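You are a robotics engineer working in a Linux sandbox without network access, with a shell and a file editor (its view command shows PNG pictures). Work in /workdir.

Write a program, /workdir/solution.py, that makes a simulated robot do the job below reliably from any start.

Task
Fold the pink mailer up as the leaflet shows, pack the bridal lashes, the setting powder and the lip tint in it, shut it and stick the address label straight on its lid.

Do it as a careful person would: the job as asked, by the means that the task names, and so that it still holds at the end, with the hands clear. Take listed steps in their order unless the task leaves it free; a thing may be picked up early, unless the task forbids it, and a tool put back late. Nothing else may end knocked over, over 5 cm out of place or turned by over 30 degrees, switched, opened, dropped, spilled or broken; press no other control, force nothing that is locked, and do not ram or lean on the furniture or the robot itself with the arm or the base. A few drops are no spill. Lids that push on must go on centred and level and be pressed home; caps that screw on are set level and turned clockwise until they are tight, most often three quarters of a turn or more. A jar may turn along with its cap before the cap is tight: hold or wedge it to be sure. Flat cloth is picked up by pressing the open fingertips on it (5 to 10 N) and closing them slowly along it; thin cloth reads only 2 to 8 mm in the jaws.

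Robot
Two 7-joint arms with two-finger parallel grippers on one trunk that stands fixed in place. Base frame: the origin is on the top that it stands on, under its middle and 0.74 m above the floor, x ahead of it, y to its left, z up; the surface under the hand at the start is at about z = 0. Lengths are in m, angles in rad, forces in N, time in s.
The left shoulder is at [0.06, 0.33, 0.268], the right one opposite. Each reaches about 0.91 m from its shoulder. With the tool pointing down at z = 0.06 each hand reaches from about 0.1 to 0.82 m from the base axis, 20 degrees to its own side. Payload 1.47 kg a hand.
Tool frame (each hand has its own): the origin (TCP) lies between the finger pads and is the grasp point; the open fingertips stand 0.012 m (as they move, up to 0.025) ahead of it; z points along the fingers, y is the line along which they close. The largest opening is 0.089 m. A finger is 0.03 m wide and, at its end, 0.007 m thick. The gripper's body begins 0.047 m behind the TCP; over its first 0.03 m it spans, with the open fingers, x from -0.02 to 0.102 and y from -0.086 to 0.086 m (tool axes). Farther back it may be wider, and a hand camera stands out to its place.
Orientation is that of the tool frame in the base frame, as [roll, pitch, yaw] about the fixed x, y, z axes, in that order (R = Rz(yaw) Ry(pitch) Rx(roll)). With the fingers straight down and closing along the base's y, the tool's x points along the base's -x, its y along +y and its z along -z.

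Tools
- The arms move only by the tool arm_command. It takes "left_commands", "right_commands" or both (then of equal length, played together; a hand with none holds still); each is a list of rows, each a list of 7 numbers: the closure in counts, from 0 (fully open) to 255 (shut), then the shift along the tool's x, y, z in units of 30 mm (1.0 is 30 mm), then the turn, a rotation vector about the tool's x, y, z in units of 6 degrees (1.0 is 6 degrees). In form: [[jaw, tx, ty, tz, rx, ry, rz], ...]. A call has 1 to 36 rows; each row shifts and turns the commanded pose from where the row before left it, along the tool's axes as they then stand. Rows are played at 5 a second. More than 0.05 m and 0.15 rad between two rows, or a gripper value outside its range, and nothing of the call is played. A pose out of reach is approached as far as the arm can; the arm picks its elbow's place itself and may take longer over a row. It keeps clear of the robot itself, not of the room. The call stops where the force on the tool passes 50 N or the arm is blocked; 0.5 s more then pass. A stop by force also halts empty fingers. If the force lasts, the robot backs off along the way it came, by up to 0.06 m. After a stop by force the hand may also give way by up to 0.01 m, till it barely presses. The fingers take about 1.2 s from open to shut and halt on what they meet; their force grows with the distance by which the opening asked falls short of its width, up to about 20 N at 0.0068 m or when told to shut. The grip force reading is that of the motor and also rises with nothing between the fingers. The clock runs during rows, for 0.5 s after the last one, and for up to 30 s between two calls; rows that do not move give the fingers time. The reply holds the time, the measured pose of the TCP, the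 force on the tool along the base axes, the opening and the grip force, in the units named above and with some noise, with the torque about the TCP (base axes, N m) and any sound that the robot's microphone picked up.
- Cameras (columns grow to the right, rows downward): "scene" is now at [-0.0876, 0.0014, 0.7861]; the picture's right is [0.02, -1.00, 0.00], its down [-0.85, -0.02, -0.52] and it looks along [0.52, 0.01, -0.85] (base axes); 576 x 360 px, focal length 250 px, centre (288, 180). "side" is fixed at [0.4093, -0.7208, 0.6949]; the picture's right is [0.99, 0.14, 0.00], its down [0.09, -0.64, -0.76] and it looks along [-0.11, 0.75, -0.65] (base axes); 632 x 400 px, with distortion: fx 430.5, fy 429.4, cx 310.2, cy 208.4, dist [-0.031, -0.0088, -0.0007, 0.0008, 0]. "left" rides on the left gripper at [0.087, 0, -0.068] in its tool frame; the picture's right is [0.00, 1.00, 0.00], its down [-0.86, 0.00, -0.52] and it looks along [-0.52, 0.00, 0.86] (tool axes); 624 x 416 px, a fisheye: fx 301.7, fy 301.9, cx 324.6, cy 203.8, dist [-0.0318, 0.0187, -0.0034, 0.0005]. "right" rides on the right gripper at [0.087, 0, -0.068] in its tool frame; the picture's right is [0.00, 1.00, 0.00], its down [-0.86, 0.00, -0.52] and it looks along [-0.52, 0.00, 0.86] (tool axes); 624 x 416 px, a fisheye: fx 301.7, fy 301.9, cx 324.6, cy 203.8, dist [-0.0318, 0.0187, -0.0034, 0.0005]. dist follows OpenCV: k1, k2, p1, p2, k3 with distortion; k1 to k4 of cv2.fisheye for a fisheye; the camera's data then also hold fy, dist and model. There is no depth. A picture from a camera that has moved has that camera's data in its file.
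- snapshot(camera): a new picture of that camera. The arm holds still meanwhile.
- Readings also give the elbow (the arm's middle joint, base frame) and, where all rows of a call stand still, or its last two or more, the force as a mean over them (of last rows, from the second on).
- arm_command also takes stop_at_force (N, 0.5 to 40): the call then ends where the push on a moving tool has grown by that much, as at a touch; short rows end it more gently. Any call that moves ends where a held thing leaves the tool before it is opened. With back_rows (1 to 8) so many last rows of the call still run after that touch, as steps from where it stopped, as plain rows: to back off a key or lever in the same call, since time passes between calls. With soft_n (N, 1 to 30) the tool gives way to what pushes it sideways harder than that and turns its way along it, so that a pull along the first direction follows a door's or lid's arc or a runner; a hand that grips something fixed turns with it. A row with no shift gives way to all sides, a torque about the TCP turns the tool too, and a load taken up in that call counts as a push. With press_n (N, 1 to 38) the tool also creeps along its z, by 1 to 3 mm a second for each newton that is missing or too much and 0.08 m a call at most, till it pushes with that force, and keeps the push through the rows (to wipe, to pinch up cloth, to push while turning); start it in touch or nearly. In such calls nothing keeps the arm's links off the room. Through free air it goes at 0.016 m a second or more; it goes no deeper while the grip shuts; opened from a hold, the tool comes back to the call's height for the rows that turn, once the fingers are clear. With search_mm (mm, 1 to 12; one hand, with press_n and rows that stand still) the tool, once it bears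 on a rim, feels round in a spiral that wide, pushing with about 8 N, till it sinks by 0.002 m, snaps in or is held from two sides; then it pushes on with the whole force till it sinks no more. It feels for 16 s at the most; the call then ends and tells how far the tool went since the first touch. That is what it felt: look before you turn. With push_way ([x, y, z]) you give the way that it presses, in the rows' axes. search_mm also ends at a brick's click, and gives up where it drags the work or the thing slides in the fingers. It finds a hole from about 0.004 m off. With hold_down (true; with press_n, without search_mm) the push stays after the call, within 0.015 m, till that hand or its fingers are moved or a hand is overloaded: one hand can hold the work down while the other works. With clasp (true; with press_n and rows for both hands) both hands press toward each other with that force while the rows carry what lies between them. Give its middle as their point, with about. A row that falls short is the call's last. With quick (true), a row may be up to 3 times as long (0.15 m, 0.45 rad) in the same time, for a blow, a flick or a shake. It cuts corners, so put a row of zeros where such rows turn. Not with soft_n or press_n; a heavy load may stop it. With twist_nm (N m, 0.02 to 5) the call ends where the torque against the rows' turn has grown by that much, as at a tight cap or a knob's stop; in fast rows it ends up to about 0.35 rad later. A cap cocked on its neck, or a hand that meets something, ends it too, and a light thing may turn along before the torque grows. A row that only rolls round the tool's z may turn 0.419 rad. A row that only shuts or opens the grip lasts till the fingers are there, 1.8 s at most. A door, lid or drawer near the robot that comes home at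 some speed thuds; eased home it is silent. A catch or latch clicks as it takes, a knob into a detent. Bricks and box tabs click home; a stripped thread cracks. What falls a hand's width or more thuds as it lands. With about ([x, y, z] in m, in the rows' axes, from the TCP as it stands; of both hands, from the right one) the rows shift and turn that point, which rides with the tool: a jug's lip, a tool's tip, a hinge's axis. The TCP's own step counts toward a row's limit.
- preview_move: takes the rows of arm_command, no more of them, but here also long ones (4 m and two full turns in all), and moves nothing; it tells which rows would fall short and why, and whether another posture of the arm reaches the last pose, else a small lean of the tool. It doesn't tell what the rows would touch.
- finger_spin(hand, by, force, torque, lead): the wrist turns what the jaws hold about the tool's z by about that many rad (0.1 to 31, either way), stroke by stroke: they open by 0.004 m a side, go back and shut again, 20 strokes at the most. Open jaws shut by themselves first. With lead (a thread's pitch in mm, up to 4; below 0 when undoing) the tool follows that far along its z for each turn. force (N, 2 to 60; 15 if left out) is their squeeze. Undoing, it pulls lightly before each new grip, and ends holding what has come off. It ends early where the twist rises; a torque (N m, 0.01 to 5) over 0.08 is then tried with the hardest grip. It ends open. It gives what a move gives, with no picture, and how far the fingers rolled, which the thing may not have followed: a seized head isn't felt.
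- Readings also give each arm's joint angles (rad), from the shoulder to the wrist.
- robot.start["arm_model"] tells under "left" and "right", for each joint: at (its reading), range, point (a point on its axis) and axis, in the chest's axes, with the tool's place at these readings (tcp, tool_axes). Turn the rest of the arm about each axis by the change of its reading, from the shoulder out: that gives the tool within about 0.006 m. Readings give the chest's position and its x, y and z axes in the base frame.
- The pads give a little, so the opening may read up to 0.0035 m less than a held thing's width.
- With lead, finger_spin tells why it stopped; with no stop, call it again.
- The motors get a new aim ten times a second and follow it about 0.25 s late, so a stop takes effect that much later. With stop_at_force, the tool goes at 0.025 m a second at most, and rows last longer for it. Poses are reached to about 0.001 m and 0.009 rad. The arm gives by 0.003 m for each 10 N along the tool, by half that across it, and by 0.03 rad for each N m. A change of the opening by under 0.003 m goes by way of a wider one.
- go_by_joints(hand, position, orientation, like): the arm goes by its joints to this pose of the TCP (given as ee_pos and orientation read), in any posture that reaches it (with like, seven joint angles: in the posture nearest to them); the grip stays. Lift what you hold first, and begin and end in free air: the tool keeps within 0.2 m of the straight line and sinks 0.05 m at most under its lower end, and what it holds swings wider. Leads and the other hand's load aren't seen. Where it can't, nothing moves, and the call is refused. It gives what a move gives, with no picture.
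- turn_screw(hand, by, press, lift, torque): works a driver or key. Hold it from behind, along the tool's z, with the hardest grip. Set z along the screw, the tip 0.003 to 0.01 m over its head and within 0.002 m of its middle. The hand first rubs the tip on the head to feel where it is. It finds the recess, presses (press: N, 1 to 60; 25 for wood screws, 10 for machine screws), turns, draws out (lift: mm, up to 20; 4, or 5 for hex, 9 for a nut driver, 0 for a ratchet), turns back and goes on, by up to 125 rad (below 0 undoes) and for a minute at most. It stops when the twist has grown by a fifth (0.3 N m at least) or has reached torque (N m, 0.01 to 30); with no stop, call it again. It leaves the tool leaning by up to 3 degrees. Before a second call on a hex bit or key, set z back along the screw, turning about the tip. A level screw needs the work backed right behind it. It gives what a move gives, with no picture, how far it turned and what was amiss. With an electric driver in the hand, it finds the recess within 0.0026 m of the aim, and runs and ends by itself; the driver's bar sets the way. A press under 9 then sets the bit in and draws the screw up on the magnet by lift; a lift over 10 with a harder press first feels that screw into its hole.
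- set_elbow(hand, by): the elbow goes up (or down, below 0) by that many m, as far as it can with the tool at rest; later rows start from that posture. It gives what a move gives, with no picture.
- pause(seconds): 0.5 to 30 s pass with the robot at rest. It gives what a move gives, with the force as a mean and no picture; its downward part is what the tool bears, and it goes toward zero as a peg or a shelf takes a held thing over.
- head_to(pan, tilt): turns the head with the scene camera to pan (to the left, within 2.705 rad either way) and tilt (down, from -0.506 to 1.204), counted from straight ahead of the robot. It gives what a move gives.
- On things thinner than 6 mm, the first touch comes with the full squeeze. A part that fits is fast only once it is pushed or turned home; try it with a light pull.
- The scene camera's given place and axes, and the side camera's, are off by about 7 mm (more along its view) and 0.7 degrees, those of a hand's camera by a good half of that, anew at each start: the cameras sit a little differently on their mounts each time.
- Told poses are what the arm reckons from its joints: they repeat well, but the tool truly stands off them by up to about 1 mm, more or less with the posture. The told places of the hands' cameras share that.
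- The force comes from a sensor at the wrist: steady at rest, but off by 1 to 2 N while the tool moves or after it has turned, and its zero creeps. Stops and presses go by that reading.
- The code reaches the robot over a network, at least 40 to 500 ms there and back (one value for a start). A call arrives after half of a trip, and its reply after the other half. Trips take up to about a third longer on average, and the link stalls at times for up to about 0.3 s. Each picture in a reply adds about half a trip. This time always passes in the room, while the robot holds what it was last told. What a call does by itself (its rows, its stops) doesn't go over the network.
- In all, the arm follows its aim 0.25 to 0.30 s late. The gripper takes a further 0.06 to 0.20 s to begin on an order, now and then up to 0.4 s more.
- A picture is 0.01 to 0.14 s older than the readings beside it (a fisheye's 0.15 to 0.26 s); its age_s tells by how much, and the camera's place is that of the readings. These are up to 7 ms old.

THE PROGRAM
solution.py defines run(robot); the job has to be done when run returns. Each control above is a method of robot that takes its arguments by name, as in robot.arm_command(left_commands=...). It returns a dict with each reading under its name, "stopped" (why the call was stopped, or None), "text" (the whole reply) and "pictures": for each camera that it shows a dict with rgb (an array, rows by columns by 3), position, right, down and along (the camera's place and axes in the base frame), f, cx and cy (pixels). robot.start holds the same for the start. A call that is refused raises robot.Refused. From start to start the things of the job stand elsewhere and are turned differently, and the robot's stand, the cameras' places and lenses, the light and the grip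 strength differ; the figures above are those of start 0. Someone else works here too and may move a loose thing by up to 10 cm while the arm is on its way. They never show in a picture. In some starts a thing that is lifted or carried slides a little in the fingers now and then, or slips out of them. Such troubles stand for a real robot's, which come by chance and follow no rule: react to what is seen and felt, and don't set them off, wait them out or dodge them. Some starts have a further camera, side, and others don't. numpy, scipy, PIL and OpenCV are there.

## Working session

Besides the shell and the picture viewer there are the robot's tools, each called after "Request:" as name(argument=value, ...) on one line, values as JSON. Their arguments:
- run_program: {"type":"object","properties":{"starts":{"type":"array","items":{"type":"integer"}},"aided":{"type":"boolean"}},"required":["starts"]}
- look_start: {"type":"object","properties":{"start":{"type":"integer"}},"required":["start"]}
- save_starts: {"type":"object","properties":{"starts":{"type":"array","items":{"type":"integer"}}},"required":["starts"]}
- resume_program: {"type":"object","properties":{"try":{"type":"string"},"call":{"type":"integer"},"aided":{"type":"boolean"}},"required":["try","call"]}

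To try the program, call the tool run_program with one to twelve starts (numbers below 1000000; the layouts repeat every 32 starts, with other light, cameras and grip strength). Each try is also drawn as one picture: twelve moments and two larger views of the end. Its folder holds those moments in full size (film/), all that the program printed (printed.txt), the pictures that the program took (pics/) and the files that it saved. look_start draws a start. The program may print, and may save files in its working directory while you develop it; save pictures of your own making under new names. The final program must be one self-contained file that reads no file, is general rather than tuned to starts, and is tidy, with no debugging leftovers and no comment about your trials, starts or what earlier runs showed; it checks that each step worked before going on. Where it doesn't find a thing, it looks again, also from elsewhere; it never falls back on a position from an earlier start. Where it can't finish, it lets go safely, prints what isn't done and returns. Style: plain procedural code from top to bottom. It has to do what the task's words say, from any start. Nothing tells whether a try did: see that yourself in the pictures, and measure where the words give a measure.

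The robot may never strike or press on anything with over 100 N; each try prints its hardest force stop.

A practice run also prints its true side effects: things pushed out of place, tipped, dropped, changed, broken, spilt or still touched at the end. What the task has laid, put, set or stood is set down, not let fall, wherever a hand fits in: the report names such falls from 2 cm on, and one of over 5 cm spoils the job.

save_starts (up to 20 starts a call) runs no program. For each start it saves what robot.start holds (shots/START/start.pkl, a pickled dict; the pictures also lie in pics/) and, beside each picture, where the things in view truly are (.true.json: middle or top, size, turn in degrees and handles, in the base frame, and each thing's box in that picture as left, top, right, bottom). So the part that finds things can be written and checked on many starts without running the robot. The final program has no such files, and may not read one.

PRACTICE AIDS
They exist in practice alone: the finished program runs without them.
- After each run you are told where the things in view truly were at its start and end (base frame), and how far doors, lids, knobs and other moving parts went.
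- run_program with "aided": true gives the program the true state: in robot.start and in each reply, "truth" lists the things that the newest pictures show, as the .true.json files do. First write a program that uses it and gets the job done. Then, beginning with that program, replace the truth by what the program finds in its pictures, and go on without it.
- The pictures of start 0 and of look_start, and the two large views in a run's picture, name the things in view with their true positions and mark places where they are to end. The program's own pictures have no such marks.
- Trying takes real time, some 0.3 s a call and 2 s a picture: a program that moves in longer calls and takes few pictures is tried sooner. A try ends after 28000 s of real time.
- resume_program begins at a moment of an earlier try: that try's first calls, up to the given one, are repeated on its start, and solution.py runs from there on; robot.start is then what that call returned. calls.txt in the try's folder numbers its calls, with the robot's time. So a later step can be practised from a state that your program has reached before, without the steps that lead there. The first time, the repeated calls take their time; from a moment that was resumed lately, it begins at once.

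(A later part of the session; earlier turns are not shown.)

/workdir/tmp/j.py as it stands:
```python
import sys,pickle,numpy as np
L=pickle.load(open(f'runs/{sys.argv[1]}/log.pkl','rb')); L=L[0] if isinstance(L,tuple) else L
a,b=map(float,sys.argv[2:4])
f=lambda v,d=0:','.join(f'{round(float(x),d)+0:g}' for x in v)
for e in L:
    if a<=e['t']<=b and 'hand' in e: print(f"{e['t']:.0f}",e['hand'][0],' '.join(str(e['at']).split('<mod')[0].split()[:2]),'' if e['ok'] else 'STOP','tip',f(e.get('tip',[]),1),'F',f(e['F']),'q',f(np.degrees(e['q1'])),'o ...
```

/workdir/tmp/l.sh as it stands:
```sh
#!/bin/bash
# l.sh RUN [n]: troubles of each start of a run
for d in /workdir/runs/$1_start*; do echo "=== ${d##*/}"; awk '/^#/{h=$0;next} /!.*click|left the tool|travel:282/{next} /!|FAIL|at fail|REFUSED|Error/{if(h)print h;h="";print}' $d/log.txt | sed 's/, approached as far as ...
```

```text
The mailer is folded, packed, shut and labelled.

start 5: the program ran to its end; ended at 796 s after 371 calls; force stops 0; side effects: none; picture: runs/097_start5/film.png
truly, at the start (base frame, m): pink mailer middle [0.275, -0.071, 0.002], turned 62.0 degrees; bridal lashes middle [0.371, -0.386, 0.013], turned 91.0 degrees; pink mailer inside top [0.272, -0.069, 0.003], turned 62.0 degrees; setting powder middle [0.215, -0.388, 0.013], turned 91.0 degrees; lip tint middle [0.293, -0.387, 0.014], turned 91.0 degrees; address label middle [0.407, 0.29, 0.076], turned 94.0 degrees; folded pyjama top middle [0.075, -0.622, 0.031], turned 90.0 degrees; folded pyjama top middle [0.078, -0.616, 0.01], turned 89.0 degrees; pink mailer right front ear middle [0.402, -0.01, 0.002], turned to -0.0 degrees (shut 90.0, open 0.0); pink mailer right wall top middle [0.352, 0.076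, 0.002], turned to -0.0 degrees (shut 90.0, open 0.0); pink mailer right outer wall middle [0.334, 0.043, 0.002], turned to -0.0 degrees (shut 90.0, open 0.0); pink mailer right inner wall middle [0.369, 0.109, 0.002], turned to -0.0 degrees (shut 90.0, open 0.0); pink mailer front wall middle [0.351, -0.111, 0.002], turned to 0.0 degrees (shut 90.0, open 0.0); pink mailer right back ear middle [0.252, 0.068, 0.002], turned to 0.0 degrees (shut 90.0, open 0.0); pink mailer back wall middle [0.199, -0.031, 0.002], turned to -0.0 degrees (shut 90.0, open 0.0); pink mailer left front ear middle [0.298, -0.21, 0.002], turned to -0.0 degrees (shut 90.0, open 0.0)
truly, at the end (base frame, m): pink mailer middle [0.357, -0.093, 0.002], turned 116.0 degrees; address label middle [0.407, 0.29, 0.076], turned 94.0 degrees; pink mailer right wall top middle [0.318, -0.012, 0.071], turned to 89.8 degrees (shut 90.0, open 0.0); label feeder middle [0.346, 0.285, 0.038], turned 94.0 degrees; pink mailer left wall top middle [0.396, -0.175, 0.071], turned to 89.9 degrees (shut 90.0, open 0.0); order tray middle [0.291, -0.387, 0.006], turned 91.0 degrees; pink mailer right front ear middle [0.344, 0.0, 0.035], turned to 89.8 degrees (shut 90.0, open 0.0); pink mailer right outer wall middle [0.317, -0.009, 0.036], turned to 89.6 degrees (shut 90.0, open 0.0); pink mailer right lid wing middle [0.323, -0.025, 0.045], turned to 102.8 degrees (shut 90.0, open 0.0); pink mailer right inner wall middle [0.32, -0.015, 0.037], turned to 89.6 degrees (shut 90.0, open 0.0); pink mailer left outer wall middle [0.397, -0.178, 0.036], turned to 89.6 degrees (shut 90.0, open 0.0); pink mailer left lid wing middle [0.389, -0.163, 0.045], turned to 102.2 degrees (shut 90.0, open 0.0); pink mailer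 lid middle [0.357, -0.093, 0.07], turned to 89.6 degrees (shut 90.0, open 0.0); pink mailer tuck flap middle [0.401, -0.072, 0.038], turned to 90.1 degrees (shut 90.0, open 0.0); pink mailer front wall middle [0.404, -0.071, 0.036], turned to 89.2 degrees (shut 90.0, open 0.0); pink mailer back wall middle [0.311, -0.115, 0.036], turned to 91.1 degrees (shut 90.0, open 0.0)
truly, parts that move: pink mailer right front ear turns from 90 (shut) to 0 (open) degrees: -0 at the start, -5.3 to 163.7 on the way, 89.8 at the end; pink mailer right wall top turns from 90 (shut) to 0 (open) degrees: -0 at the start, -0 to 93.3 on the way, 89.8 at the end; pink mailer right outer wall turns from 90 (shut) to 0 (open) degrees: -0 at the start, -0 to 90.4 on the way, 89.6 at the end; pink mailer right inner wall turns from 90 (shut) to 0 (open) degrees: -0 at the start, -0 to 108.6 on the way, 89.6 at the end; pink mailer front wall turns from 90 (shut) to 0 (open) degrees: 0 at the start, 0 to 137.5 on the way, 89.2 at the end; pink mailer right back ear turns from 90 (shut) to 0 (open) degrees: 0 at the start, -71.5 to 166.5 on the way, 90 at the end; pink mailer back wall turns from 90 (shut) to 0 (open) degrees: -0 at the start, -0 to 160.4 on the way, 91.1 at the end; pink mailer left front ear turns from 90 (shut) to 0 (open) degrees: -0 at the start, -5.3 to 162.6 on the way, 90 at the end
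Trying to take the label: an arm could not get to its place.
Trying to take the label: an arm could not get to its place.
Trying to take the label: an arm could not get to its place.
Not done: take the label, lay the label on, press the label down.

start 10: the program ran to its end; ended at 766 s after 387 calls; force stops 0; side effects: none; picture: runs/097_start10/film.png
truly, at the start (base frame, m): pink mailer middle [0.292, 0.07, 0.002], turned 112.0 degrees; bridal lashes middle [0.368, -0.282, 0.013], turned -178.0 degrees; pink mailer inside top [0.288, 0.068, 0.003], turned 112.0 degrees; setting powder middle [0.374, -0.438, 0.013], turned -178.0 degrees; lip tint middle [0.371, -0.36, 0.014], turned -178.0 degrees; address label middle [0.337, 0.412, 0.076], turned 104.0 degrees; order tray middle [0.371, -0.362, 0.006], turned -178.0 degrees; pink mailer front wall middle [0.371, 0.102, 0.002], turned to 0.0 degrees (shut 90.0, open 0.0); pink mailer left inner wall middle [0.368, -0.118, 0.002], turned to -0.0 degrees (shut 90.0, open 0.0); pink mailer left front ear middle [0.412, -0.003, 0.002], turned to -0.0 degrees (shut 90.0, open 0.0); pink mailer left outer wall middle [0.34, -0.049, 0.002], turned to -0.0 degrees (shut 90.0, open 0.0); pink mailer left wall top middle [0.354, -0.084, 0.002], turned to -0.0 degrees (shut 90.0, open 0.0); pink mailer right front ear middle [0.328, 0.206, 0.002], turned to -0.0 degrees (shut 90.0, open 0.0); pink mailer back wall middle [0.212, 0.037, 0.002], turned to -0.0 degrees (shut 90.0, open 0.0); pink mailer left back ear middle [0.256, -0.066, 0.002], turned to 0.0 degrees (shut 90.0, open 0.0); pink mailer right outer wall middle [0.244, 0.188, 0.002], turned to -0.0 degrees (shut 90.0, open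 0.0)
truly, at the end (base frame, m): pink mailer middle [0.368, 0.004, 0.002], turned 110.0 degrees; bridal lashes middle [0.366, 0.005, 0.029], turned -69.0 degrees; setting powder middle [0.363, 0.004, 0.012], turned -69.0 degrees; lip tint middle [0.365, 0.006, 0.047], turned -68.0 degrees; address label middle [0.361, 0.009, 0.07], turned 111.0 degrees; pink mailer right wall top middle [0.336, 0.088, 0.07], turned to 91.3 degrees (shut 90.0, open 0.0); pink mailer left wall top middle [0.399, -0.081, 0.071], turned to 89.5 degrees (shut 90.0, open 0.0); pink mailer right outer wall middle [0.335, 0.091, 0.036], turned to 89.6 degrees (shut 90.0, open 0.0); pink mailer left outer wall middle [0.4, -0.084, 0.036], turned to 89.6 degrees (shut 90.0, open 0.0); label feeder middle [0.278, 0.398, 0.038], turned 104.0 degrees; pink mailer left lid wing middle [0.393, -0.069, 0.044], turned to 102.9 degrees (shut 90.0, open 0.0); pink mailer right inner wall middle [0.338, 0.085, 0.037], turned to 88.1 degrees (shut 90.0, open 0.0); pink mailer left inner wall middle [0.398, -0.077, 0.037], turned to 89.9 degrees (shut 90.0, open 0.0); pink mailer right lid wing middle [0.339, 0.075, 0.044], turned to 102.1 degrees (shut 90.0, open 0.0); order tray middle [0.371, -0.362, 0.006], turned -178.0 degrees; pink mailer lid middle [0.368, 0.004, 0.068], turned to 91.5 degrees (shut 90.0, open 0.0)
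truly, parts that move: pink mailer front wall turns from 90 (shut) to 0 (open) degrees: 0 at the start, 0 to 136.8 on the way, 89.2 at the end; pink mailer left inner wall turns from 90 (shut) to 0 (open) degrees: -0 at the start, -0 to 100 on the way, 89.9 at the end; pink mailer left front ear turns from 90 (shut) to 0 (open) degrees: -0 at the start, -4 to 159.1 on the way, 89.5 at the end; pink mailer left outer wall turns from 90 (shut) to 0 (open) degrees: -0 at the start, -0 to 90.4 on the way, 89.6 at the end; pink mailer left wall top turns from 90 (shut) to 0 (open) degrees: -0 at the start, -0 to 94.2 on the way, 89.5 at the end; pink mailer right front ear turns from 90 (shut) to 0 (open) degrees: -0 at the start, -4 to 162.8 on the way, 89.5 at the end; pink mailer back wall turns from 90 (shut) to 0 (open) degrees: -0 at the start, -0 to 160 on the way, 91.1 at the end; pink mailer left back ear turns from 90 (shut) to 0 (open) degrees: 0 at the start, -70.1 to 165.3 on the way, 89.5 at the end
Trying to fold one wing: the wing was not caught.
The mailer is folded, packed, shut and labelled.

start 20: the program ran to its end; ended at 789 s after 376 calls; force stops 0; side effects: none; picture: runs/097_start20/film.png
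truly, at the start (base frame, m): pink mailer middle [0.208, 0.062, 0.002], turned 97.0 degrees; bridal lashes middle [0.255, -0.268, 0.013], turned -172.0 degrees; pink mailer inside top [0.205, 0.062, 0.003], turned 97.0 degrees; setting powder middle [0.277, -0.422, 0.013], turned -172.0 degrees; lip tint middle [0.266, -0.345, 0.014], turned -172.0 degrees; address label middle [0.288, 0.421, 0.076], turned 93.0 degrees; pink mailer front wall middle [0.294, 0.073, 0.002], turned to 0.0 degrees (shut 90.0, open 0.0); pink mailer left front ear middle [0.306, -0.039, 0.002], turned to -0.0 degrees (shut 90.0, open 0.0); pink mailer right front ear middle [0.278, 0.184, 0.002], turned to -0.0 degrees (shut 90.0, open 0.0); order tray middle [0.266, -0.347, 0.006], turned -172.0 degrees; pink mailer left outer wall middle [0.224, -0.065, 0.002], turned to -0.0 degrees (shut 90.0, open 0.0); pink mailer left wall top middle [0.229, -0.102, 0.002], turned to -0.0 degrees (shut 90.0, open 0.0); pink mailer left inner wall middle [0.234, -0.139, 0.002], turned to -0.0 degrees (shut 90.0, open 0.0); pink mailer right outer wall middle [0.193, 0.189, 0.002], turned to -0.0 degrees (shut 90.0, open 0.0); pink mailer back wall middle [0.123, 0.051, 0.002], turned to -0.0 degrees (shut 90.0, open 0.0); pink mailer left back ear middle [0.139, -0.06, 0.002], turned to 0.0 degrees (shut 90.0, open 0.0)
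truly, at the end (base frame, m): pink mailer middle [0.299, -0.017, 0.002], turned 96.0 degrees; bridal lashes middle [0.295, -0.02, 0.029], turned -84.0 degrees; pink mailer inside top [0.295, -0.017, 0.003], turned 96.0 degrees; setting powder middle [0.289, -0.017, 0.012], turned -84.0 degrees; lip tint middle [0.293, -0.02, 0.047], turned -84.0 degrees; address label middle [0.294, -0.012, 0.07], turned 98.0 degrees; pink mailer left wall top middle [0.309, -0.107, 0.07], turned to 91.5 degrees (shut 90.0, open 0.0); pink mailer right wall top middle [0.29, 0.073, 0.07], turned to 91.7 degrees (shut 90.0, open 0.0); order tray middle [0.266, -0.347, 0.006], turned -172.0 degrees; pink mailer left outer wall middle [0.309, -0.11, 0.036], turned to 89.6 degrees (shut 90.0, open 0.0); pink mailer right outer wall middle [0.29, 0.076, 0.036], turned to 89.6 degrees (shut 90.0, open 0.0); pink mailer left back ear middle [0.281, -0.109, 0.034], turned to 90.0 degrees (shut 90.0, open 0.0); pink mailer right front ear middle [0.319, 0.076, 0.035], turned to 89.7 degrees (shut 90.0, open 0.0); pink mailer left inner wall middle [0.309, -0.103, 0.037], turned to 87.9 degrees (shut 90.0, open 0.0); pink mailer left lid wing middle [0.304, -0.093, 0.044], turned to 103.0 degrees (shut 90.0, open 0.0); pink mailer right inner wall middle [0.29, 0.069, 0.037], turned to 87.7 degrees (shut 90.0, open 0.0)
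truly, parts that move: pink mailer front wall turns from 90 (shut) to 0 (open) degrees: 0 at the start, 0 to 137.4 on the way, 89.6 at the end; pink mailer left front ear turns from 90 (shut) to 0 (open) degrees: -0 at the start, -5.1 to 163 on the way, 90 at the end; pink mailer right front ear turns from 90 (shut) to 0 (open) degrees: -0 at the start, -5.1 to 159.2 on the way, 89.7 at the end; pink mailer left outer wall turns from 90 (shut) to 0 (open) degrees: -0 at the start, -0 to 90.4 on the way, 89.6 at the end; pink mailer left wall top turns from 90 (shut) to 0 (open) degrees: -0 at the start, -0 to 94.2 on the way, 91.5 at the end; pink mailer left inner wall turns from 90 (shut) to 0 (open) degrees: -0 at the start, -0 to 102.3 on the way, 87.9 at the end; pink mailer right outer wall turns from 90 (shut) to 0 (open) degrees: -0 at the start, -0 to 90.4 on the way, 89.6 at the end; pink mailer back wall turns from 90 (shut) to 0 (open) degrees: -0 at the start, -0 to 160.8 on the way, 90.3 at the end
The mailer is folded, packed, shut and labelled.

start 22: the program ran to its end; ended at 812 s after 424 calls; force stops 0; side effects: none; picture: runs/097_start22/film.png
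truly, at the start (base frame, m): pink mailer middle [0.315, -0.002, 0.002], turned 60.0 degrees; bridal lashes middle [0.375, -0.39, 0.013], turned 90.0 degrees; pink mailer inside top [0.311, 0.0, 0.003], turned 60.0 degrees; setting powder middle [0.219, -0.39, 0.013], turned 90.0 degrees; lip tint middle [0.297, -0.39, 0.014], turned 90.0 degrees; address label middle [0.382, 0.285, 0.076], turned 94.0 degrees; pink mailer right front ear middle [0.444, 0.054, 0.002], turned to -0.0 degrees (shut 90.0, open 0.0); pink mailer right outer wall middle [0.379, 0.109, 0.002], turned to -0.0 degrees (shut 90.0, open 0.0); pink mailer right wall top middle [0.398, 0.142, 0.002], turned to -0.0 degrees (shut 90.0, open 0.0); pink mailer front wall middle [0.389, -0.044, 0.002], turned to 0.0 degrees (shut 90.0, open 0.0); pink mailer right inner wall middle [0.416, 0.174, 0.002], turned to -0.0 degrees (shut 90.0, open 0.0); pink mailer right back ear middle [0.298, 0.138, 0.002], turned to 0.0 degrees (shut 90.0, open 0.0); pink mailer back wall middle [0.24, 0.041, 0.002], turned to -0.0 degrees (shut 90.0, open 0.0); pink mailer left front ear middle [0.332, -0.141, 0.002], turned to -0.0 degrees (shut 90.0, open 0.0); label feeder middle [0.321, 0.281, 0.038], turned 94.0 degrees; order tray middle [0.295, -0.39, 0.006], turned 90.0 degrees
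truly, at the end (base frame, m): pink mailer middle [0.362, -0.087, 0.002], turned 114.0 degrees; bridal lashes middle [0.368, -0.116, 0.029], turned -62.0 degrees; setting powder middle [0.355, -0.096, 0.012], turned 116.0 degrees; lip tint middle [0.367, -0.095, 0.047], turned -61.0 degrees; address label middle [0.357, -0.085, 0.071], turned 114.0 degrees; pink mailer right wall top middle [0.325, -0.005, 0.071], turned to 90.6 degrees (shut 90.0, open 0.0); label feeder middle [0.321, 0.281, 0.038], turned 94.0 degrees; pink mailer left wall top middle [0.399, -0.169, 0.071], turned to 88.9 degrees (shut 90.0, open 0.0); order tray middle [0.295, -0.39, 0.006], turned 90.0 degrees; pink mailer right front ear middle [0.351, 0.007, 0.035], turned to 89.8 degrees (shut 90.0, open 0.0); pink mailer right outer wall middle [0.323, -0.002, 0.036], turned to 89.6 degrees (shut 90.0, open 0.0); pink mailer left lid wing middle [0.394, -0.163, 0.044], turned to 89.4 degrees (shut 90.0, open 0.0); pink mailer left outer wall middle [0.4, -0.172, 0.036], turned to 89.6 degrees (shut 90.0, open 0.0); pink mailer right lid wing middle [0.329, -0.018, 0.044], turned to 102.0 degrees (shut 90.0, open 0.0); pink mailer right inner wall middle [0.326, -0.008, 0.037], turned to 88.8 degrees (shut 90.0, open 0.0); pink mailer left inner wall middle [0.397, -0.166, 0.037], turned to 90.5 degrees (shut 90.0, open 0.0)
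truly, parts that move: pink mailer right front ear turns from 90 (shut) to 0 (open) degrees: -0 at the start, -5.1 to 157.8 on the way, 89.8 at the end; pink mailer right outer wall turns from 90 (shut) to 0 (open) degrees: -0 at the start, -0 to 90.4 on the way, 89.6 at the end; pink mailer right wall top turns from 90 (shut) to 0 (open) degrees: -0 at the start, -0 to 94 on the way, 90.6 at the end; pink mailer front wall turns from 90 (shut) to 0 (open) degrees: 0 at the start, 0 to 137.4 on the way, 89.2 at the end; pink mailer right inner wall turns from 90 (shut) to 0 (open) degrees: -0 at the start, -0 to 99 on the way, 88.8 at the end; pink mailer right back ear turns from 90 (shut) to 0 (open) degrees: 0 at the start, -71.9 to 170.3 on the way, 90 at the end; pink mailer back wall turns from 90 (shut) to 0 (open) degrees: -0 at the start, -0 to 160.6 on the way, 91.1 at the end; pink mailer left front ear turns from 90 (shut) to 0 (open) degrees: -0 at the start, -5.1 to 166.5 on the way, 89.5 at the end
Trying to lock one side: the side wall did not click home.
The mailer is folded, packed, shut and labelled.

start 6: the program ran to its end; ended at 980 s after 483 calls; force stops 0; side effects: none; picture: runs/097_start6/film.png
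truly, at the start (base frame, m): pink mailer middle [0.113, 0.135, 0.002], turned -86.0 degrees; bridal lashes middle [0.197, 0.425, 0.013], turned -85.0 degrees; pink mailer inside top [0.117, 0.135, 0.003], turned -86.0 degrees; setting powder middle [0.352, 0.439, 0.013], turned -85.0 degrees; lip tint middle [0.274, 0.432, 0.014], turned -85.0 degrees; address label middle [0.073, -0.189, 0.076], turned -85.0 degrees; leaflet middle [0.557, 0.137, 0.133], turned -89.0 degrees; pink mailer tuck flap middle [0.364, 0.151, 0.002], turned to -0.0 degrees (shut 90.0, open 0.0); folded pyjama top middle [0.325, 0.722, 0.031], turned -90.0 degrees; pink mailer right lid wing middle [0.29, 0.039, 0.002], turned to 0.0 degrees (shut 90.0, open 0.0); folded pyjama top middle [0.322, 0.716, 0.01], turned -91.0 degrees; pink mailer lid middle [0.283, 0.146, 0.002], turned to -0.0 degrees (shut 90.0, open 0.0); pink mailer right back ear middle [0.205, 0.028, 0.002], turned to 0.0 degrees (shut 90.0, open 0.0); shorts middle [0.608, -0.231, 0.028], its own corners (two of the hem, then the upper outer ends) [[0.533, -0.239, 0.001], [0.623, -0.138, 0.002], [0.573, -0.181, 0.023], [0.707, -0.192, 0.001]], the middle of its top edge [0.669, -0.177, 0.017], 20% lying open; pink mailer back wall middle [0.199, 0.14, 0.002], turned to -0.0 degrees (shut 90.0, open 0.0); pink mailer left lid wing middle [0.275, 0.253, 0.002], turned to 0.0 degrees (shut 90.0, open 0.0)
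truly, at the end (base frame, m): pink mailer middle [0.286, 0.014, 0.002], turned 36.0 degrees; bridal lashes middle [0.279, 0.015, 0.029], turned -143.0 degrees; pink mailer inside top [0.284, 0.017, 0.003], turned 36.0 degrees; address label middle [0.28, 0.015, 0.07], turned 34.0 degrees; label feeder middle [0.133, -0.183, 0.038], turned -85.0 degrees; pink mailer right wall top middle [0.359, 0.068, 0.071], turned to 82.1 degrees (shut 90.0, open 0.0); pink mailer left wall top middle [0.213, -0.039, 0.071], turned to 82.2 degrees (shut 90.0, open 0.0); pink mailer right lid wing middle [0.347, 0.061, 0.043], turned to 102.0 degrees (shut 90.0, open 0.0); pink mailer left lid wing middle [0.223, -0.03, 0.043], turned to 102.1 degrees (shut 90.0, open 0.0); pink mailer right outer wall middle [0.361, 0.07, 0.036], turned to 89.7 degrees (shut 90.0, open 0.0); pink mailer right inner wall middle [0.356, 0.065, 0.038], turned to 97.3 degrees (shut 90.0, open 0.0); pink mailer left outer wall middle [0.211, -0.041, 0.036], turned to 89.7 degrees (shut 90.0, open 0.0); pink mailer left inner wall middle [0.217, -0.037, 0.038], turned to 97.2 degrees (shut 90.0, open 0.0); order tray middle [0.276, 0.432, 0.006], turned -85.0 degrees; pink mailer front wall middle [0.317, -0.028, 0.036], turned to 89.2 degrees (shut 90.0, open 0.0); pink mailer back wall middle [0.256, 0.055, 0.036], turned to 91.1 degrees (shut 90.0, open 0.0)
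truly, parts that move: pink mailer tuck flap turns from 90 (shut) to 0 (open) degrees: -0 at the start, -26.4 to 114.6 on the way, 88.1 at the end; pink mailer right lid wing turns from 90 (shut) to 0 (open) degrees: 0 at the start, -0.5 to 172 on the way, 102 at the end; pink mailer lid turns from 90 (shut) to 0 (open) degrees: -0 at the start, -73.1 to 91.5 on the way, 91.5 at the end; pink mailer right back ear turns from 90 (shut) to 0 (open) degrees: 0 at the start, -52.9 to 165.9 on the way, 89.5 at the end; pink mailer back wall turns from 90 (shut) to 0 (open) degrees: -0 at the start, -0.1 to 154.6 on the way, 91.1 at the end; pink mailer left lid wing turns from 90 (shut) to 0 (open) degrees: 0 at the start, 0 to 172 on the way, 102.1 at the end; pink mailer left back ear turns from 90 (shut) to 0 (open) degrees: 0 at the start, -28.3 to 167 on the way, 89.5 at the end; pink mailer left inner wall turns from 90 (shut) to 0 (open) degrees: -0 at the start, -0 to 107 on the way, 97.2 at the end
Trying to fold one wing: the wing was not caught.
The mailer is folded, packed, shut and labelled.

start 7: the program ran to its end; ended at 1022 s after 509 calls; force stops 0; side effects: none; picture: runs/097_start7/film.png
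truly, at the start (base frame, m): pink mailer middle [0.085, 0.156, 0.002], turned -98.0 degrees; bridal lashes middle [0.034, 0.536, 0.013], turned -88.0 degrees; pink mailer inside top [0.089, 0.155, 0.003], turned -98.0 degrees; setting powder middle [0.19, 0.54, 0.013], turned -88.0 degrees; lip tint middle [0.112, 0.538, 0.014], turned -88.0 degrees; address label middle [0.095, -0.164, 0.076], turned -63.0 degrees; leaflet middle [0.587, 0.241, 0.133], turned -93.0 degrees; pink mailer tuck flap middle [0.333, 0.12, 0.002], turned to -0.0 degrees (shut 90.0, open 0.0); shorts middle [0.608, -0.181, 0.028], its own corners (two of the hem, then the upper outer ends) [[0.533, -0.189, 0.001], [0.623, -0.088, 0.002], [0.573, -0.131, 0.023], [0.707, -0.142, 0.001]], the middle of its top edge [0.669, -0.127, 0.017], 20% lying open; order tray middle [0.114, 0.538, 0.006], turned -88.0 degrees; folded pyjama top middle [0.325, 0.772, 0.031], turned -90.0 degrees; pink mailer right lid wing middle [0.237, 0.025, 0.002], turned to 0.0 degrees (shut 90.0, open 0.0); pink mailer lid middle [0.253, 0.132, 0.002], turned to -0.0 degrees (shut 90.0, open 0.0); folded pyjama top middle [0.322, 0.766, 0.01], turned -91.0 degrees; pink mailer left lid wing middle [0.268, 0.238, 0.002], turned to 0.0 degrees (shut 90.0, open 0.0); pink mailer right back ear middle [0.152, 0.032, 0.002], turned to 0.0 degrees (shut 90.0, open 0.0)
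truly, at the end (base frame, m): pink mailer middle [0.307, 0.028, 0.002], turned 36.0 degrees; address label middle [0.302, 0.03, 0.07], turned 36.0 degrees; pink mailer left wall top middle [0.234, -0.025, 0.071], turned to 83.2 degrees (shut 90.0, open 0.0); pink mailer right wall top middle [0.379, 0.082, 0.071], turned to 84.1 degrees (shut 90.0, open 0.0); label feeder middle [0.149, -0.136, 0.038], turned -63.0 degrees; folded shorts middle [0.34, -0.398, 0.024], turned 0.0 degrees; pink mailer right lid wing middle [0.367, 0.075, 0.044], turned to 102.5 degrees (shut 90.0, open 0.0); pink mailer left lid wing middle [0.244, -0.016, 0.044], turned to 101.9 degrees (shut 90.0, open 0.0); pink mailer left outer wall middle [0.231, -0.027, 0.036], turned to 89.7 degrees (shut 90.0, open 0.0); pink mailer right outer wall middle [0.382, 0.084, 0.036], turned to 89.6 degrees (shut 90.0, open 0.0); pink mailer left inner wall middle [0.237, -0.023, 0.038], turned to 96.1 degrees (shut 90.0, open 0.0); pink mailer right inner wall middle [0.376, 0.079, 0.038], turned to 95.3 degrees (shut 90.0, open 0.0); pink mailer front wall middle [0.338, -0.014, 0.036], turned to 89.2 degrees (shut 90.0, open 0.0); folded shorts middle [0.34, -0.405, 0.008], turned 0.0 degrees; pink mailer back wall middle [0.277, 0.069, 0.036], turned to 91.1 degrees (shut 90.0, open 0.0); pink mailer tuck flap middle [0.336, -0.011, 0.035], turned to 88.3 degrees (shut 90.0, open 0.0)
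truly, parts that move: pink mailer tuck flap turns from 90 (shut) to 0 (open) degrees: -0 at the start, -25.6 to 114.6 on the way, 88.3 at the end; pink mailer right lid wing turns from 90 (shut) to 0 (open) degrees: 0 at the start, -0.2 to 172 on the way, 102.5 at the end; pink mailer lid turns from 90 (shut) to 0 (open) degrees: -0 at the start, -67.3 to 91.3 on the way, 91.3 at the end; pink mailer left lid wing turns from 90 (shut) to 0 (open) degrees: 0 at the start, 0 to 172 on the way, 101.9 at the end; pink mailer right back ear turns from 90 (shut) to 0 (open) degrees: 0 at the start, -57.1 to 168.2 on the way, 89.7 at the end; pink mailer left back ear turns from 90 (shut) to 0 (open) degrees: 0 at the start, -57.1 to 170.6 on the way, 89.4 at the end; pink mailer left inner wall turns from 90 (shut) to 0 (open) degrees: -0 at the start, -0 to 106.7 on the way, 96.1 at the end; pink mailer left wall top turns from 90 (shut) to 0 (open) degrees: -0 at the start, -0 to 91.2 on the way, 83.2 at the end
Trying to fold one wing: the wing was not caught.
Trying to shut the lid: the lid does not stay shut.
The mailer is folded, packed, shut and labelled.

start 9: the program ran to its end; ended at 936 s after 469 calls; force stops 0; side effects: none; picture: runs/097_start9/film.png
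truly, at the start (base frame, m): pink mailer middle [0.108, -0.166, 0.002], turned -79.0 degrees; bridal lashes middle [0.029, 0.188, 0.013], turned -90.0 degrees; pink mailer inside top [0.112, -0.165, 0.003], turned -79.0 degrees; setting powder middle [0.185, 0.188, 0.013], turned -90.0 degrees; lip tint middle [0.107, 0.188, 0.014], turned -90.0 degrees; address label middle [0.022, -0.465, 0.076], turned -110.0 degrees; leaflet middle [0.572, -0.113, 0.133], turned -100.0 degrees; pink mailer tuck flap middle [0.355, -0.118, 0.002], turned to -0.0 degrees (shut 90.0, open 0.0); pink mailer lid middle [0.276, -0.134, 0.002], turned to -0.0 degrees (shut 90.0, open 0.0); pink mailer left lid wing middle [0.255, -0.028, 0.002], turned to 0.0 degrees (shut 90.0, open 0.0); pink mailer right lid wing middle [0.296, -0.239, 0.002], turned to 0.0 degrees (shut 90.0, open 0.0); shorts middle [0.608, -0.531, 0.028], its own corners (two of the hem, then the upper outer ends) [[0.533, -0.538, 0.001], [0.624, -0.438, 0.002], [0.573, -0.481, 0.023], [0.708, -0.492, 0.001]], the middle of its top edge [0.669, -0.477, 0.017], 20% lying open; folded shorts middle [0.34, -0.748, 0.024], turned 0.0 degrees; pyjama top middle [0.629, 0.206, 0.035], its own corners (two of the hem, then the upper outer ends) [[0.653, 0.147, 0.001], [0.606, 0.197, 0.001], [0.639, 0.312, 0.001], [0.668, 0.231, 0.001]], the middle of its top edge [0.65, 0.222, 0.077], 17% lying open; folded shorts middle [0.34, -0.755, 0.008], turned 0.0 degrees; pink mailer back wall middle [0.193, -0.15, 0.002], turned to -0.0 degrees (shut 90.0, open 0.0)
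truly, at the end (base frame, m): pink mailer middle [0.286, -0.05, 0.002], turned 26.0 degrees; bridal lashes middle [0.281, -0.045, 0.029], turned 25.0 degrees; pink mailer inside top [0.285, -0.046, 0.003], turned 26.0 degrees; setting powder middle [0.282, -0.039, 0.012], turned -65.0 degrees; lip tint middle [0.281, -0.044, 0.047], turned 26.0 degrees; address label middle [0.279, -0.047, 0.07], turned 23.0 degrees; pink mailer right wall top middle [0.368, -0.011, 0.071], turned to 88.9 degrees (shut 90.0, open 0.0); pink mailer left wall top middle [0.205, -0.088, 0.071], turned to 88.5 degrees (shut 90.0, open 0.0); pink mailer left front ear middle [0.218, -0.115, 0.035], turned to 90.0 degrees (shut 90.0, open 0.0); pink mailer right back ear middle [0.355, 0.015, 0.034], turned to 89.9 degrees (shut 90.0, open 0.0); pink mailer front wall middle [0.309, -0.096, 0.036], turned to 89.5 degrees (shut 90.0, open 0.0); pink mailer back wall middle [0.264, -0.004, 0.036], turned to 90.9 degrees (shut 90.0, open 0.0); pink mailer tuck flap middle [0.307, -0.094, 0.035], turned to 87.9 degrees (shut 90.0, open 0.0); pink mailer right lid wing middle [0.355, -0.015, 0.043], turned to 102.0 degrees (shut 90.0, open 0.0); order tray middle [0.109, 0.188, 0.006], turned -90.0 degrees; pink mailer lid middle [0.286, -0.049, 0.068], turned to 91.7 degrees (shut 90.0, open 0.0)
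truly, parts that move: pink mailer tuck flap turns from 90 (shut) to 0 (open) degrees: -0 at the start, -26.2 to 114.6 on the way, 87.9 at the end; pink mailer lid turns from 90 (shut) to 0 (open) degrees: -0 at the start, -65.6 to 91.7 on the way, 91.7 at the end; pink mailer left lid wing turns from 90 (shut) to 0 (open) degrees: 0 at the start, 0 to 172 on the way, 102.8 at the end; pink mailer right lid wing turns from 90 (shut) to 0 (open) degrees: 0 at the start, 0 to 172 on the way, 102 at the end; pink mailer back wall turns from 90 (shut) to 0 (open) degrees: -0 at the start, -0.1 to 154.7 on the way, 90.9 at the end; pink mailer right back ear turns from 90 (shut) to 0 (open) degrees: 0 at the start, -28.4 to 167.4 on the way, 89.9 at the end; pink mailer right inner wall turns from 90 (shut) to 0 (open) degrees: -0 at the start, -0 to 100.1 on the way, 90.5 at the end; pink mailer right wall top turns from 90 (shut) to 0 (open) degrees: -0 at the start, -0 to 94.2 on the way, 88.9 at the end
The mailer is folded, packed, shut and labelled.

start 11: the program ran to its end; ended at 1091 s after 475 calls; force stops 0; side effects: none; picture: runs/097_start11/film.png
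truly, at the start (base frame, m): pink mailer middle [0.076, -0.174, 0.002], turned -89.0 degrees; bridal lashes middle [0.025, 0.19, 0.013], turned -90.0 degrees; pink mailer inside top [0.08, -0.174, 0.003], turned -89.0 degrees; setting powder middle [0.181, 0.19, 0.013], turned -90.0 degrees; lip tint middle [0.103, 0.19, 0.014], turned -90.0 degrees; address label middle [-0.003, -0.468, 0.076], turned -106.0 degrees; leaflet middle [0.533, -0.137, 0.133], turned -85.0 degrees; pink mailer tuck flap middle [0.327, -0.169, 0.002], turned to -0.0 degrees (shut 90.0, open 0.0); pink mailer left lid wing middle [0.243, -0.063, 0.002], turned to 0.0 degrees (shut 90.0, open 0.0); pink mailer lid middle [0.246, -0.17, 0.002], turned to -0.0 degrees (shut 90.0, open 0.0); pink mailer right lid wing middle [0.248, -0.278, 0.002], turned to 0.0 degrees (shut 90.0, open 0.0); shorts middle [0.608, -0.531, 0.028], its own corners (two of the hem, then the upper outer ends) [[0.533, -0.539, 0.001], [0.623, -0.438, 0.002], [0.573, -0.481, 0.023], [0.707, -0.492, 0.001]], the middle of its top edge [0.669, -0.477, 0.017], 20% lying open; pink mailer left back ear middle [0.158, -0.059, 0.002], turned to 0.0 degrees (shut 90.0, open 0.0); pink mailer back wall middle [0.162, -0.172, 0.002], turned to -0.0 degrees (shut 90.0, open 0.0); pink mailer right back ear middle [0.162, -0.285, 0.002], turned to 0.0 degrees (shut 90.0, open 0.0); label feeder middle [0.056, -0.485, 0.038], turned -106.0 degrees
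truly, at the end (base frame, m): pink mailer middle [0.256, -0.051, 0.002], turned -114.0 degrees; bridal lashes middle [0.265, -0.049, 0.029], turned -114.0 degrees; pink mailer inside top [0.26, -0.052, 0.003], turned -114.0 degrees; setting powder middle [0.267, -0.054, 0.012], turned 155.0 degrees; lip tint middle [0.265, -0.048, 0.047], turned -115.0 degrees; address label middle [-0.003, -0.468, 0.076], turned -106.0 degrees; pink mailer right lid wing middle [0.305, -0.158, 0.118], turned to 96.6 degrees (shut 90.0, open 0.0); pink mailer tuck flap middle [0.383, -0.106, 0.155], turned to 67.8 degrees (shut 90.0, open 0.0); pink mailer left wall top middle [0.293, 0.032, 0.071], turned to 82.7 degrees (shut 90.0, open 0.0); pink mailer right wall top middle [0.22, -0.133, 0.071], turned to 82.6 degrees (shut 90.0, open 0.0); pink mailer right back ear middle [0.251, -0.147, 0.037], turned to 89.8 degrees (shut 90.0, open 0.0); pink mailer left lid wing middle [0.368, -0.016, 0.118], turned to 103.2 degrees (shut 90.0, open 0.0); pink mailer lid middle [0.35, -0.092, 0.098], turned to -48.4 degrees (shut 90.0, open 0.0); pink mailer left outer wall middle [0.294, 0.035, 0.036], turned to 89.6 degrees (shut 90.0, open 0.0); pink mailer left inner wall middle [0.291, 0.028, 0.038], turned to 96.7 degrees (shut 90.0, open 0.0); pink mailer right outer wall middle [0.219, -0.136, 0.036], turned to 89.6 degrees (shut 90.0, open 0.0)
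truly, parts that move: pink mailer tuck flap turns from 90 (shut) to 0 (open) degrees: -0 at the start, -26.3 to 114.6 on the way, 67.8 at the end; pink mailer left lid wing turns from 90 (shut) to 0 (open) degrees: 0 at the start, -0.3 to 172 on the way, 103.2 at the end; pink mailer lid turns from 90 (shut) to 0 (open) degrees: -0 at the start, -83.7 to 9.6 on the way, -48.4 at the end; pink mailer right lid wing turns from 90 (shut) to 0 (open) degrees: 0 at the start, 0 to 172 on the way, 96.6 at the end; pink mailer left back ear turns from 90 (shut) to 0 (open) degrees: 0 at the start, -54.4 to 163.9 on the way, 89.8 at the end; pink mailer back wall turns from 90 (shut) to 0 (open) degrees: -0 at the start, -0.1 to 155.1 on the way, 82 at the end; pink mailer right back ear turns from 90 (shut) to 0 (open) degrees: 0 at the start, -29.1 to 162.9 on the way, 89.8 at the end; pink mailer right inner wall turns from 90 (shut) to 0 (open) degrees: -0 at the start, -0 to 107.1 on the way, 96.8 at the end
Trying to fold the other wing: the wing was not caught.
Trying to fold the other wing: the wing was not caught.
Trying to bend the tuck flap: the tuck flap is not bent.
Trying to bend the tuck flap: the tuck flap is not bent.
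Trying to bend the tuck flap: the tuck flap is not bent.
Not done: bend the tuck flap, shut the lid, make room for the label, take the label, lay the label on, press the label down.

start 18: the program ran to its end; ended at 1090 s after 487 calls; force stops 0; side effects: none; picture: runs/097_start18/film.png
truly, at the start (base frame, m): pink mailer middle [0.069, 0.164, 0.002], turned -88.0 degrees; bridal lashes middle [0.029, 0.487, 0.013], turned -93.0 degrees; pink mailer inside top [0.073, 0.164, 0.003], turned -88.0 degrees; setting powder middle [0.185, 0.478, 0.013], turned -93.0 degrees; lip tint middle [0.107, 0.482, 0.014], turned -93.0 degrees; address label middle [0.101, -0.183, 0.076], turned -67.0 degrees; leaflet middle [0.524, 0.185, 0.133], turned -78.0 degrees; pink mailer right lid wing middle [0.243, 0.064, 0.002], turned to 0.0 degrees (shut 90.0, open 0.0); pink mailer tuck flap middle [0.32, 0.174, 0.002], turned to -0.0 degrees (shut 90.0, open 0.0); pink mailer lid middle [0.239, 0.171, 0.002], turned to -0.0 degrees (shut 90.0, open 0.0); pink mailer right back ear middle [0.158, 0.055, 0.002], turned to 0.0 degrees (shut 90.0, open 0.0); label feeder middle [0.157, -0.159, 0.038], turned -67.0 degrees; pink mailer back wall middle [0.155, 0.168, 0.002], turned to -0.0 degrees (shut 90.0, open 0.0); folded pyjama top middle [0.324, 0.722, 0.031], turned -90.0 degrees; pink mailer left lid wing middle [0.234, 0.278, 0.002], turned to 0.0 degrees (shut 90.0, open 0.0); folded pyjama top middle [0.321, 0.716, 0.01], turned -91.0 degrees
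truly, at the end (base frame, m): pink mailer middle [0.234, 0.124, 0.002], turned 50.0 degrees; bridal lashes middle [0.226, 0.124, 0.029], turned -130.0 degrees; lip tint middle [0.226, 0.125, 0.047], turned -130.0 degrees; address label middle [0.23, 0.123, 0.07], turned 49.0 degrees; label feeder middle [0.157, -0.159, 0.038], turned -68.0 degrees; pink mailer right wall top middle [0.292, 0.193, 0.071], turned to 78.9 degrees (shut 90.0, open 0.0); pink mailer left wall top middle [0.176, 0.055, 0.071], turned to 79.7 degrees (shut 90.0, open 0.0); pink mailer right outer wall middle [0.294, 0.196, 0.036], turned to 89.7 degrees (shut 90.0, open 0.0); pink mailer right lid wing middle [0.282, 0.184, 0.044], turned to 102.0 degrees (shut 90.0, open 0.0); pink mailer right inner wall middle [0.29, 0.19, 0.038], turned to 100.3 degrees (shut 90.0, open 0.0); pink mailer left outer wall middle [0.174, 0.053, 0.036], turned to 89.7 degrees (shut 90.0, open 0.0); pink mailer left inner wall middle [0.178, 0.058, 0.038], turned to 99.6 degrees (shut 90.0, open 0.0); pink mailer left lid wing middle [0.183, 0.067, 0.044], turned to 102.7 degrees (shut 90.0, open 0.0); pink mailer front wall middle [0.274, 0.091, 0.036], turned to 89.0 degrees (shut 90.0, open 0.0); pink mailer tuck flap middle [0.271, 0.093, 0.035], turned to 88.2 degrees (shut 90.0, open 0.0); pink mailer lid middle [0.234, 0.124, 0.068], turned to 91.4 degrees (shut 90.0, open 0.0)
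truly, parts that move: pink mailer right lid wing turns from 90 (shut) to 0 (open) degrees: 0 at the start, -0.4 to 172 on the way, 102 at the end; pink mailer tuck flap turns from 90 (shut) to 0 (open) degrees: -0 at the start, -26.2 to 114.6 on the way, 88.2 at the end; pink mailer lid turns from 90 (shut) to 0 (open) degrees: -0 at the start, -69.6 to 91.4 on the way, 91.4 at the end; pink mailer right back ear turns from 90 (shut) to 0 (open) degrees: 0 at the start, -49.6 to 165.7 on the way, 89.5 at the end; pink mailer back wall turns from 90 (shut) to 0 (open) degrees: -0 at the start, -0.1 to 153.6 on the way, 91.1 at the end; pink mailer left lid wing turns from 90 (shut) to 0 (open) degrees: 0 at the start, 0 to 172 on the way, 102.7 at the end; pink mailer left back ear turns from 90 (shut) to 0 (open) degrees: 0 at the start, -26.3 to 167.9 on the way, 89.5 at the end; pink mailer left inner wall turns from 90 (shut) to 0 (open) degrees: -0 at the start, -0 to 103.5 on the way, 99.6 at the end
Trying to fold one wing: the wing was not caught.
The mailer is folded, packed, shut and labelled.
```

```bash
cd /workdir; tmp/l.sh 097 7 | cut -c1-230; python3 tmp/j.py 097_start1 135 190; grep "room\|loc" runs/097_start1/log.txt
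```

```text
=== 097_start0
The mailer is folded, packed, shut and labelled.
=== 097_start1
# raise the back wall t115.0
   ! t154 stopped in row 19 (left hand): force 50 N push_back:970 
  FAIL a hand was stopped on its way push_back:970 
  at fail t154 L(70,-13,6)F(1,-2,3)o0.0 R(-79,48,117)F(0,1,0)o0.0 fw=72/90 bw=72/28 l=4/0 d=-2.5,-36.9,17.8
   ! t156 stopped in row 3 (right hand): force 50 N withdraw:1367 
   ! t171 heard: thud, thud travel:277 park:572
=== 097_start10
# fold one wing t459.2
  FAIL the wing was not caught fold_wing:1195 
  at fail t502 L(1,-50,39)F(1,0,0)o2.8 R(-152,63,118)F(1,0,0)o56.4 fw=90/90 bw=91/87 liw=86/90 llw=100/0 rwt=94/90 riw=85/90 d=16.2,1.6,-0.1 tilt=3
The mailer is folded, packed, shut and labelled.
=== 097_start11
# fold the other wing t806.0
  FAIL the wing was not caught fold_wing:1195 
  at fail t850 L(-151,64,117)F(1,1,-3)o56.2 R(0,-53,40)F(0,-1,2)o3.2 fw=90/90 bw=82/84 lwt=84/90 liw=96/90 llw=103/0 rwt=84/90 riw=96/90 d=1.2,-1.1,1.0
  FAIL the wing was not caught fold_wing:1195 
  at fail t892 L(-150,65,116)F(0,1,-2)o56.9 R(0,-52,40)F(0,-2,2)o3.2 fw=90/90 bw=82/84 lwt=84/90 liw=96/90 llw=104/0 rwt=84/90 riw=96/90 d=-0.3,0,0.9
# bend the tuck flap t941.5
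  FAIL the tuck flap is not bent bend_tuck:1221 
=== 097_start18
# fold one wing t742.8
  FAIL the wing was not caught fold_wing:1195 
  at fail t786 L(-151,74,116)F(-1,-1,-1)o56.4 R(1,-52,39)F(0,0,0)o2.8 fw=90/90 bw=91/86 lwt=86/90 llw=14/0 rwt=85/90 riw=94/90 d=1.3,-0.9,0.9
The mailer is folded, packed, shut and labelled.
=== 097_start20
The mailer is folded, packed, shut and labelled.
=== 097_start22
# lock one side t197.0
  FAIL the side wall did not click home make_side:1082 
  at fail t288 L(0,-51,40)F(0,0,0)o2.7 R(-253,10,235)F(0,0,0)o88.8 fw=90/90 bw=87/92 l=-26/-33 lwt=70/90 liw=108/90 rbe=-38/-24 d=0.2,-0.3,0.2
The mailer is folded, packed, shut and labelled.
=== 097_start3
The mailer is folded, packed, shut and labelled.
=== 097_start5
# take the label t729.1
   ! t744 left hand out of reach (row 20: the arm is stretched; short by 0.011 m and 0.052 rad) travel:277 take_label:1306
  FAIL an arm could not get to its place travel:279 take_label:1306
  at fail t744 L(356,-251,158)F(1,0,0)o20.3 R(-227,111,235)F(0,0,0)o88.9 fw=89/90 bw=91/90 l=90/90 tf=90/90 llw=102/90 rlw=103/90 d=0.6,-0.2,1.2
   ! t746 left hand out of reach (row 1: the arm is stretched; short by 0.009 m and 0.035 rad) withdraw:1367 
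   ! t748 left hand out of reach (row 2: the arm is stretched; short by 0.037 m and 0.0 rad) withdraw:1373 
   ! t763 left hand out of reach (row 20: the arm is stretched; short by 0.011 m and 0.052 rad) travel:277 take_label:1306
=== 097_start6
# fold one wing t675.5
  FAIL the wing was not caught fold_wing:1195 
  at fail t712 L(-150,69,118)F(0,3,0)o56.5 R(-1,-54,39)F(-1,-2,2)o2.7 fw=90/90 bw=91/84 llw=13/0 d=-0.2,-3.2,0.7
The mailer is folded, packed, shut and labelled.
=== 097_start7
# fold one wing t668.5
  FAIL the wing was not caught fold_wing:1195 
  at fail t704 L(-152,72,116)F(1,-1,0)o55.6 R(-1,-53,39)F(-2,-3,-1)o2.7 fw=90/90 bw=91/85 llw=13/0 d=-0.4,-2,0.9
# shut the lid t813.4
  FAIL the lid does not stay shut close_lid:1256 
  at fail t865 L(-237,-64,236)F(0,-1,1)o88.8 R(260,-8,235)F(-1,-3,-1)o88.8 l=48/42 tf=67/90 llw=102/90 rlw=103/90 d=-0.4,-4.2,0.4
The mailer is folded, packed, shut and labelled.
=== 097_start9
The mailer is folded, packed, shut and labelled.
135 l hold:306 push_back:966  tip 69.6,-12.6,6.5 F 1,2,9 q 15,32,22,109,-7,57,27 o0.0
136 l hold:306 push_back:966  tip 69.5,-12.6,6.2 F 1,1,13 q 15,32,22,109,-7,57,27 o0.0
138 l hold:306 push_back:966  tip 69.6,-12.7,6.1 F 1,1,18 q 15,32,22,109,-7,56,27 o0.0
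139 l hold:306 push_back:966  tip 69.6,-12.5,6 F 1,2,22 q 14,32,22,110,-6,56,27 o0.0
140 l hold:306 push_back:966  tip 69.5,-12.5,5.8 F 1,1,25 q 14,32,22,110,-6,55,27 o0.0
141 l hold:306 push_back:966  tip 69.5,-12.4,5.8 F 1,2,29 q 14,31,22,110,-6,55,27 o0.0
142 l hold:306 push_back:966  tip 69.5,-12.5,5.7 F 2,1,30 q 14,31,22,111,-6,55,27 o0.0
144 r let_go:754 release:761  tip -58.9,-76.9,80.1 F 0,1,0 q 14,19,10,113,13,60,119 o40.0
150 r travel:277 push_back:968  tip -99.9,227,45 F 0,0,0 q 53,-28,25,176,12,20,-12 o0.0
154 r push_back:970 STOP tip -79,48.4,117 F 0,0,0 q 43,-23,1,161,-32,25,-98 o0.0
156 r withdraw:1367 STOP tip -52.8,47.6,113.4 F 0,1,0 q 42,-16,5,156,-33,27,-93 o0.0
157 l withdraw:1373  tip 70.1,-20.3,55.1 F 2,0,1 q 14,27,23,108,-5,62,26 o24.0
159 r withdraw:1373  tip -56.9,59.1,161.4 F 0,1,0 q 47,-25,4,154,-25,37,-100 o24.0
163 l travel:277 park:572  tip 241,66.4,235 F 2,0,1 q 2,-24,13,134,6,69,105 o88.8
172 r travel:277 park:572  tip -247,-45,234.1 F 0,0,0 q -14,-27,20,136,10,70,93 o88.8
  loc t30 (282,-52,103)  d=-0.6,0.7,0.3 b0.2 0s
  loc t76 (281,-53,102)  d=0.3,0.7,0.1 b0.2 0s
  room lever_back:915 281,-53,102 -10 -> 371,-33,92 12,20
  loc t91 (371,-33,92) fw=90/90 d=0.4,0.4,-0.1 b0.3 0s
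  loc t115 (372,-34,92) fw=90/90 bw=28/28 d=1.1,0.6,-0.2 b0.3 0s
  room push_back:957 372,-34,92 -66 -> 412,-24,77 12,10
  loc t125 (412,-23,77) fw=90/90 bw=28/28 d=0.2,0.6,-0.2 b0.3 0s
  loc t173 (412,-23,77)  d=33.5,-214.3,5.8 tilt=162 b99.9 15s
  loc t186 (412,-23,77)  d=33.5,-214.3,5.8 tilt=162 b99.9 15s
```

```bash
cd /workdir; cat tmp/p.py | head -30; ls runs/097_start1/pics | tail -22; ls runs/097_start1/film; python3 tmp/j.py 097_start1 120 135; for s in 0 3 5 10 20 22; do python3 tmp/j.py 097_start$s 100 220 | grep "push_back:966" | tail -1; done
```

```text
# p.py cols scale RUN:t0-t1:cams[:x0,y0,x1,y1] ...   montage of a run's pictures by time -> tmp/o.png
import sys,glob,os,cv2,numpy as np
def pics(run):
    ts=[float(l.split()[1]) for l in open(f'/workdir/runs/{run}/calls.txt') if l[0].isdigit() and 'snapshot' in l]
    fs=sorted((f for f in glob.glob(f'/workdir/runs/{run}/pics/*.png') if not os.path.basename(f).startswith('000_')),key=lambda f:int(os.path.basename(f).split('_')[0]))
    return list(zip(ts[-len(fs):],fs))
if __name__=='__main__':
    if os.path.exists('/workdir/tmp/o.png'): os.remove('/workdir/tmp/o.png')
    cols,sc=int(sys.argv[1]),float(sys.argv[2]); ims=[]
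    for a in sys.argv[3:]:
        run,span,cams,*crop=a.split(':'); t0,t1=map(float,span.split('-'))
        for t,f in pics(run):
            cam=f.split('_')[-1][:-4]
            if t0<=t<=t1 and cam in cams:
                im=cv2.imread(f)
                if crop: x0,y0,x1,y1=map(int,crop[0].split(',')); im=im[y0:y1,x0:x1]
                im=cv2.resize(im,None,fx=sc,fy=sc,interpolation=cv2.INTER_CUBIC if sc>1 else cv2.INTER_AREA)
                cv2.putText(im,f"{run.split('start')[1]} {t:.0f}s {os.path.basename(f)[:-4]}",(4,14),0,0.45,(0,255,255),1); ims.append(im)
    H=max(i.shape[0] for i in ims);W=max(i.shape[1] for i in ims); cols=min(cols,len(ims))
    M=np.zeros(((len(ims)+cols-1)//cols*H,cols*W,3),np.uint8)
    for k,i in enumerate(ims): M[k//cols*H:k//cols*H+i.shape[0],k%cols*W:k%cols*W+i.shape[1]]=i
    cv2.imwrite('/workdir/tmp/o.png',M); print(len(ims),M.shape)
094_left.json
094_left.png
095_right.json
095_right.png
096_scene.json
096_scene.png
114_scene.json
114_scene.png
115_side.json
115_side.png
125_left.json
125_left.png
126_right.json
126_right.png
127_scene.json
127_scene.png
130_left.json
130_left.png
131_right.json
131_right.png
132_scene.json
132_scene.png
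00_0s.png
01_12s.png
02_30s.png
03_43s.png
04_68s.png
05_82s.png
06_103s.png
07_115s.png
08_133s.png
09_155s.png
10_173s.png
11_187s.png
124 r slide:723 make_room:736  tip -57.1,-75.9,39.3 F 0,0,0 q 21,12,9,134,3,31,130 o2.7
127 r push_back:961  tip -55,-62.9,37.6 F 0,0,0 q 14,22,10,117,14,53,119 o2.7
131 l travel:277 push_back:965  tip 70,-13.6,9.9 F 2,0,1 q 14,32,22,108,-6,58,27 o0.0
133 l hold:306 push_back:966  tip 69.6,-12.4,8.1 F 2,0,1 q 14,32,22,109,-6,57,27 o0.0
134 l hold:306 push_back:966  tip 69.6,-12.6,6.7 F 3,-1,4 q 14,32,22,109,-6,57,27 o0.0
156 l hold:306 push_back:966  tip 68.9,-11.3,5.6 F 1,4,25 q 22,16,5,132,9,46,23 o0.0
141 l hold:306 push_back:966  tip 69,-11.4,5.7 F -2,2,30 q 13,16,14,133,6,45,26 o0.0
168 l hold:306 push_back:966  tip 70.8,-12.6,5.9 F 0,2,28 q 23,29,15,112,-2,54,22 o0.0
160 l hold:306 push_back:966  tip 69.3,-11.5,5.7 F 1,1,28 q 16,14,10,135,9,44,25 o0.0
168 l hold:306 push_back:966  tip 68.6,-12.3,5.2 F -1,0,29 q 6,6,16,147,15,39,30 o0.0
155 l hold:306 push_back:966  tip 68.4,-11.9,6 F 2,-1,28 q 11,32,28,111,-10,55,28 o0.0
```

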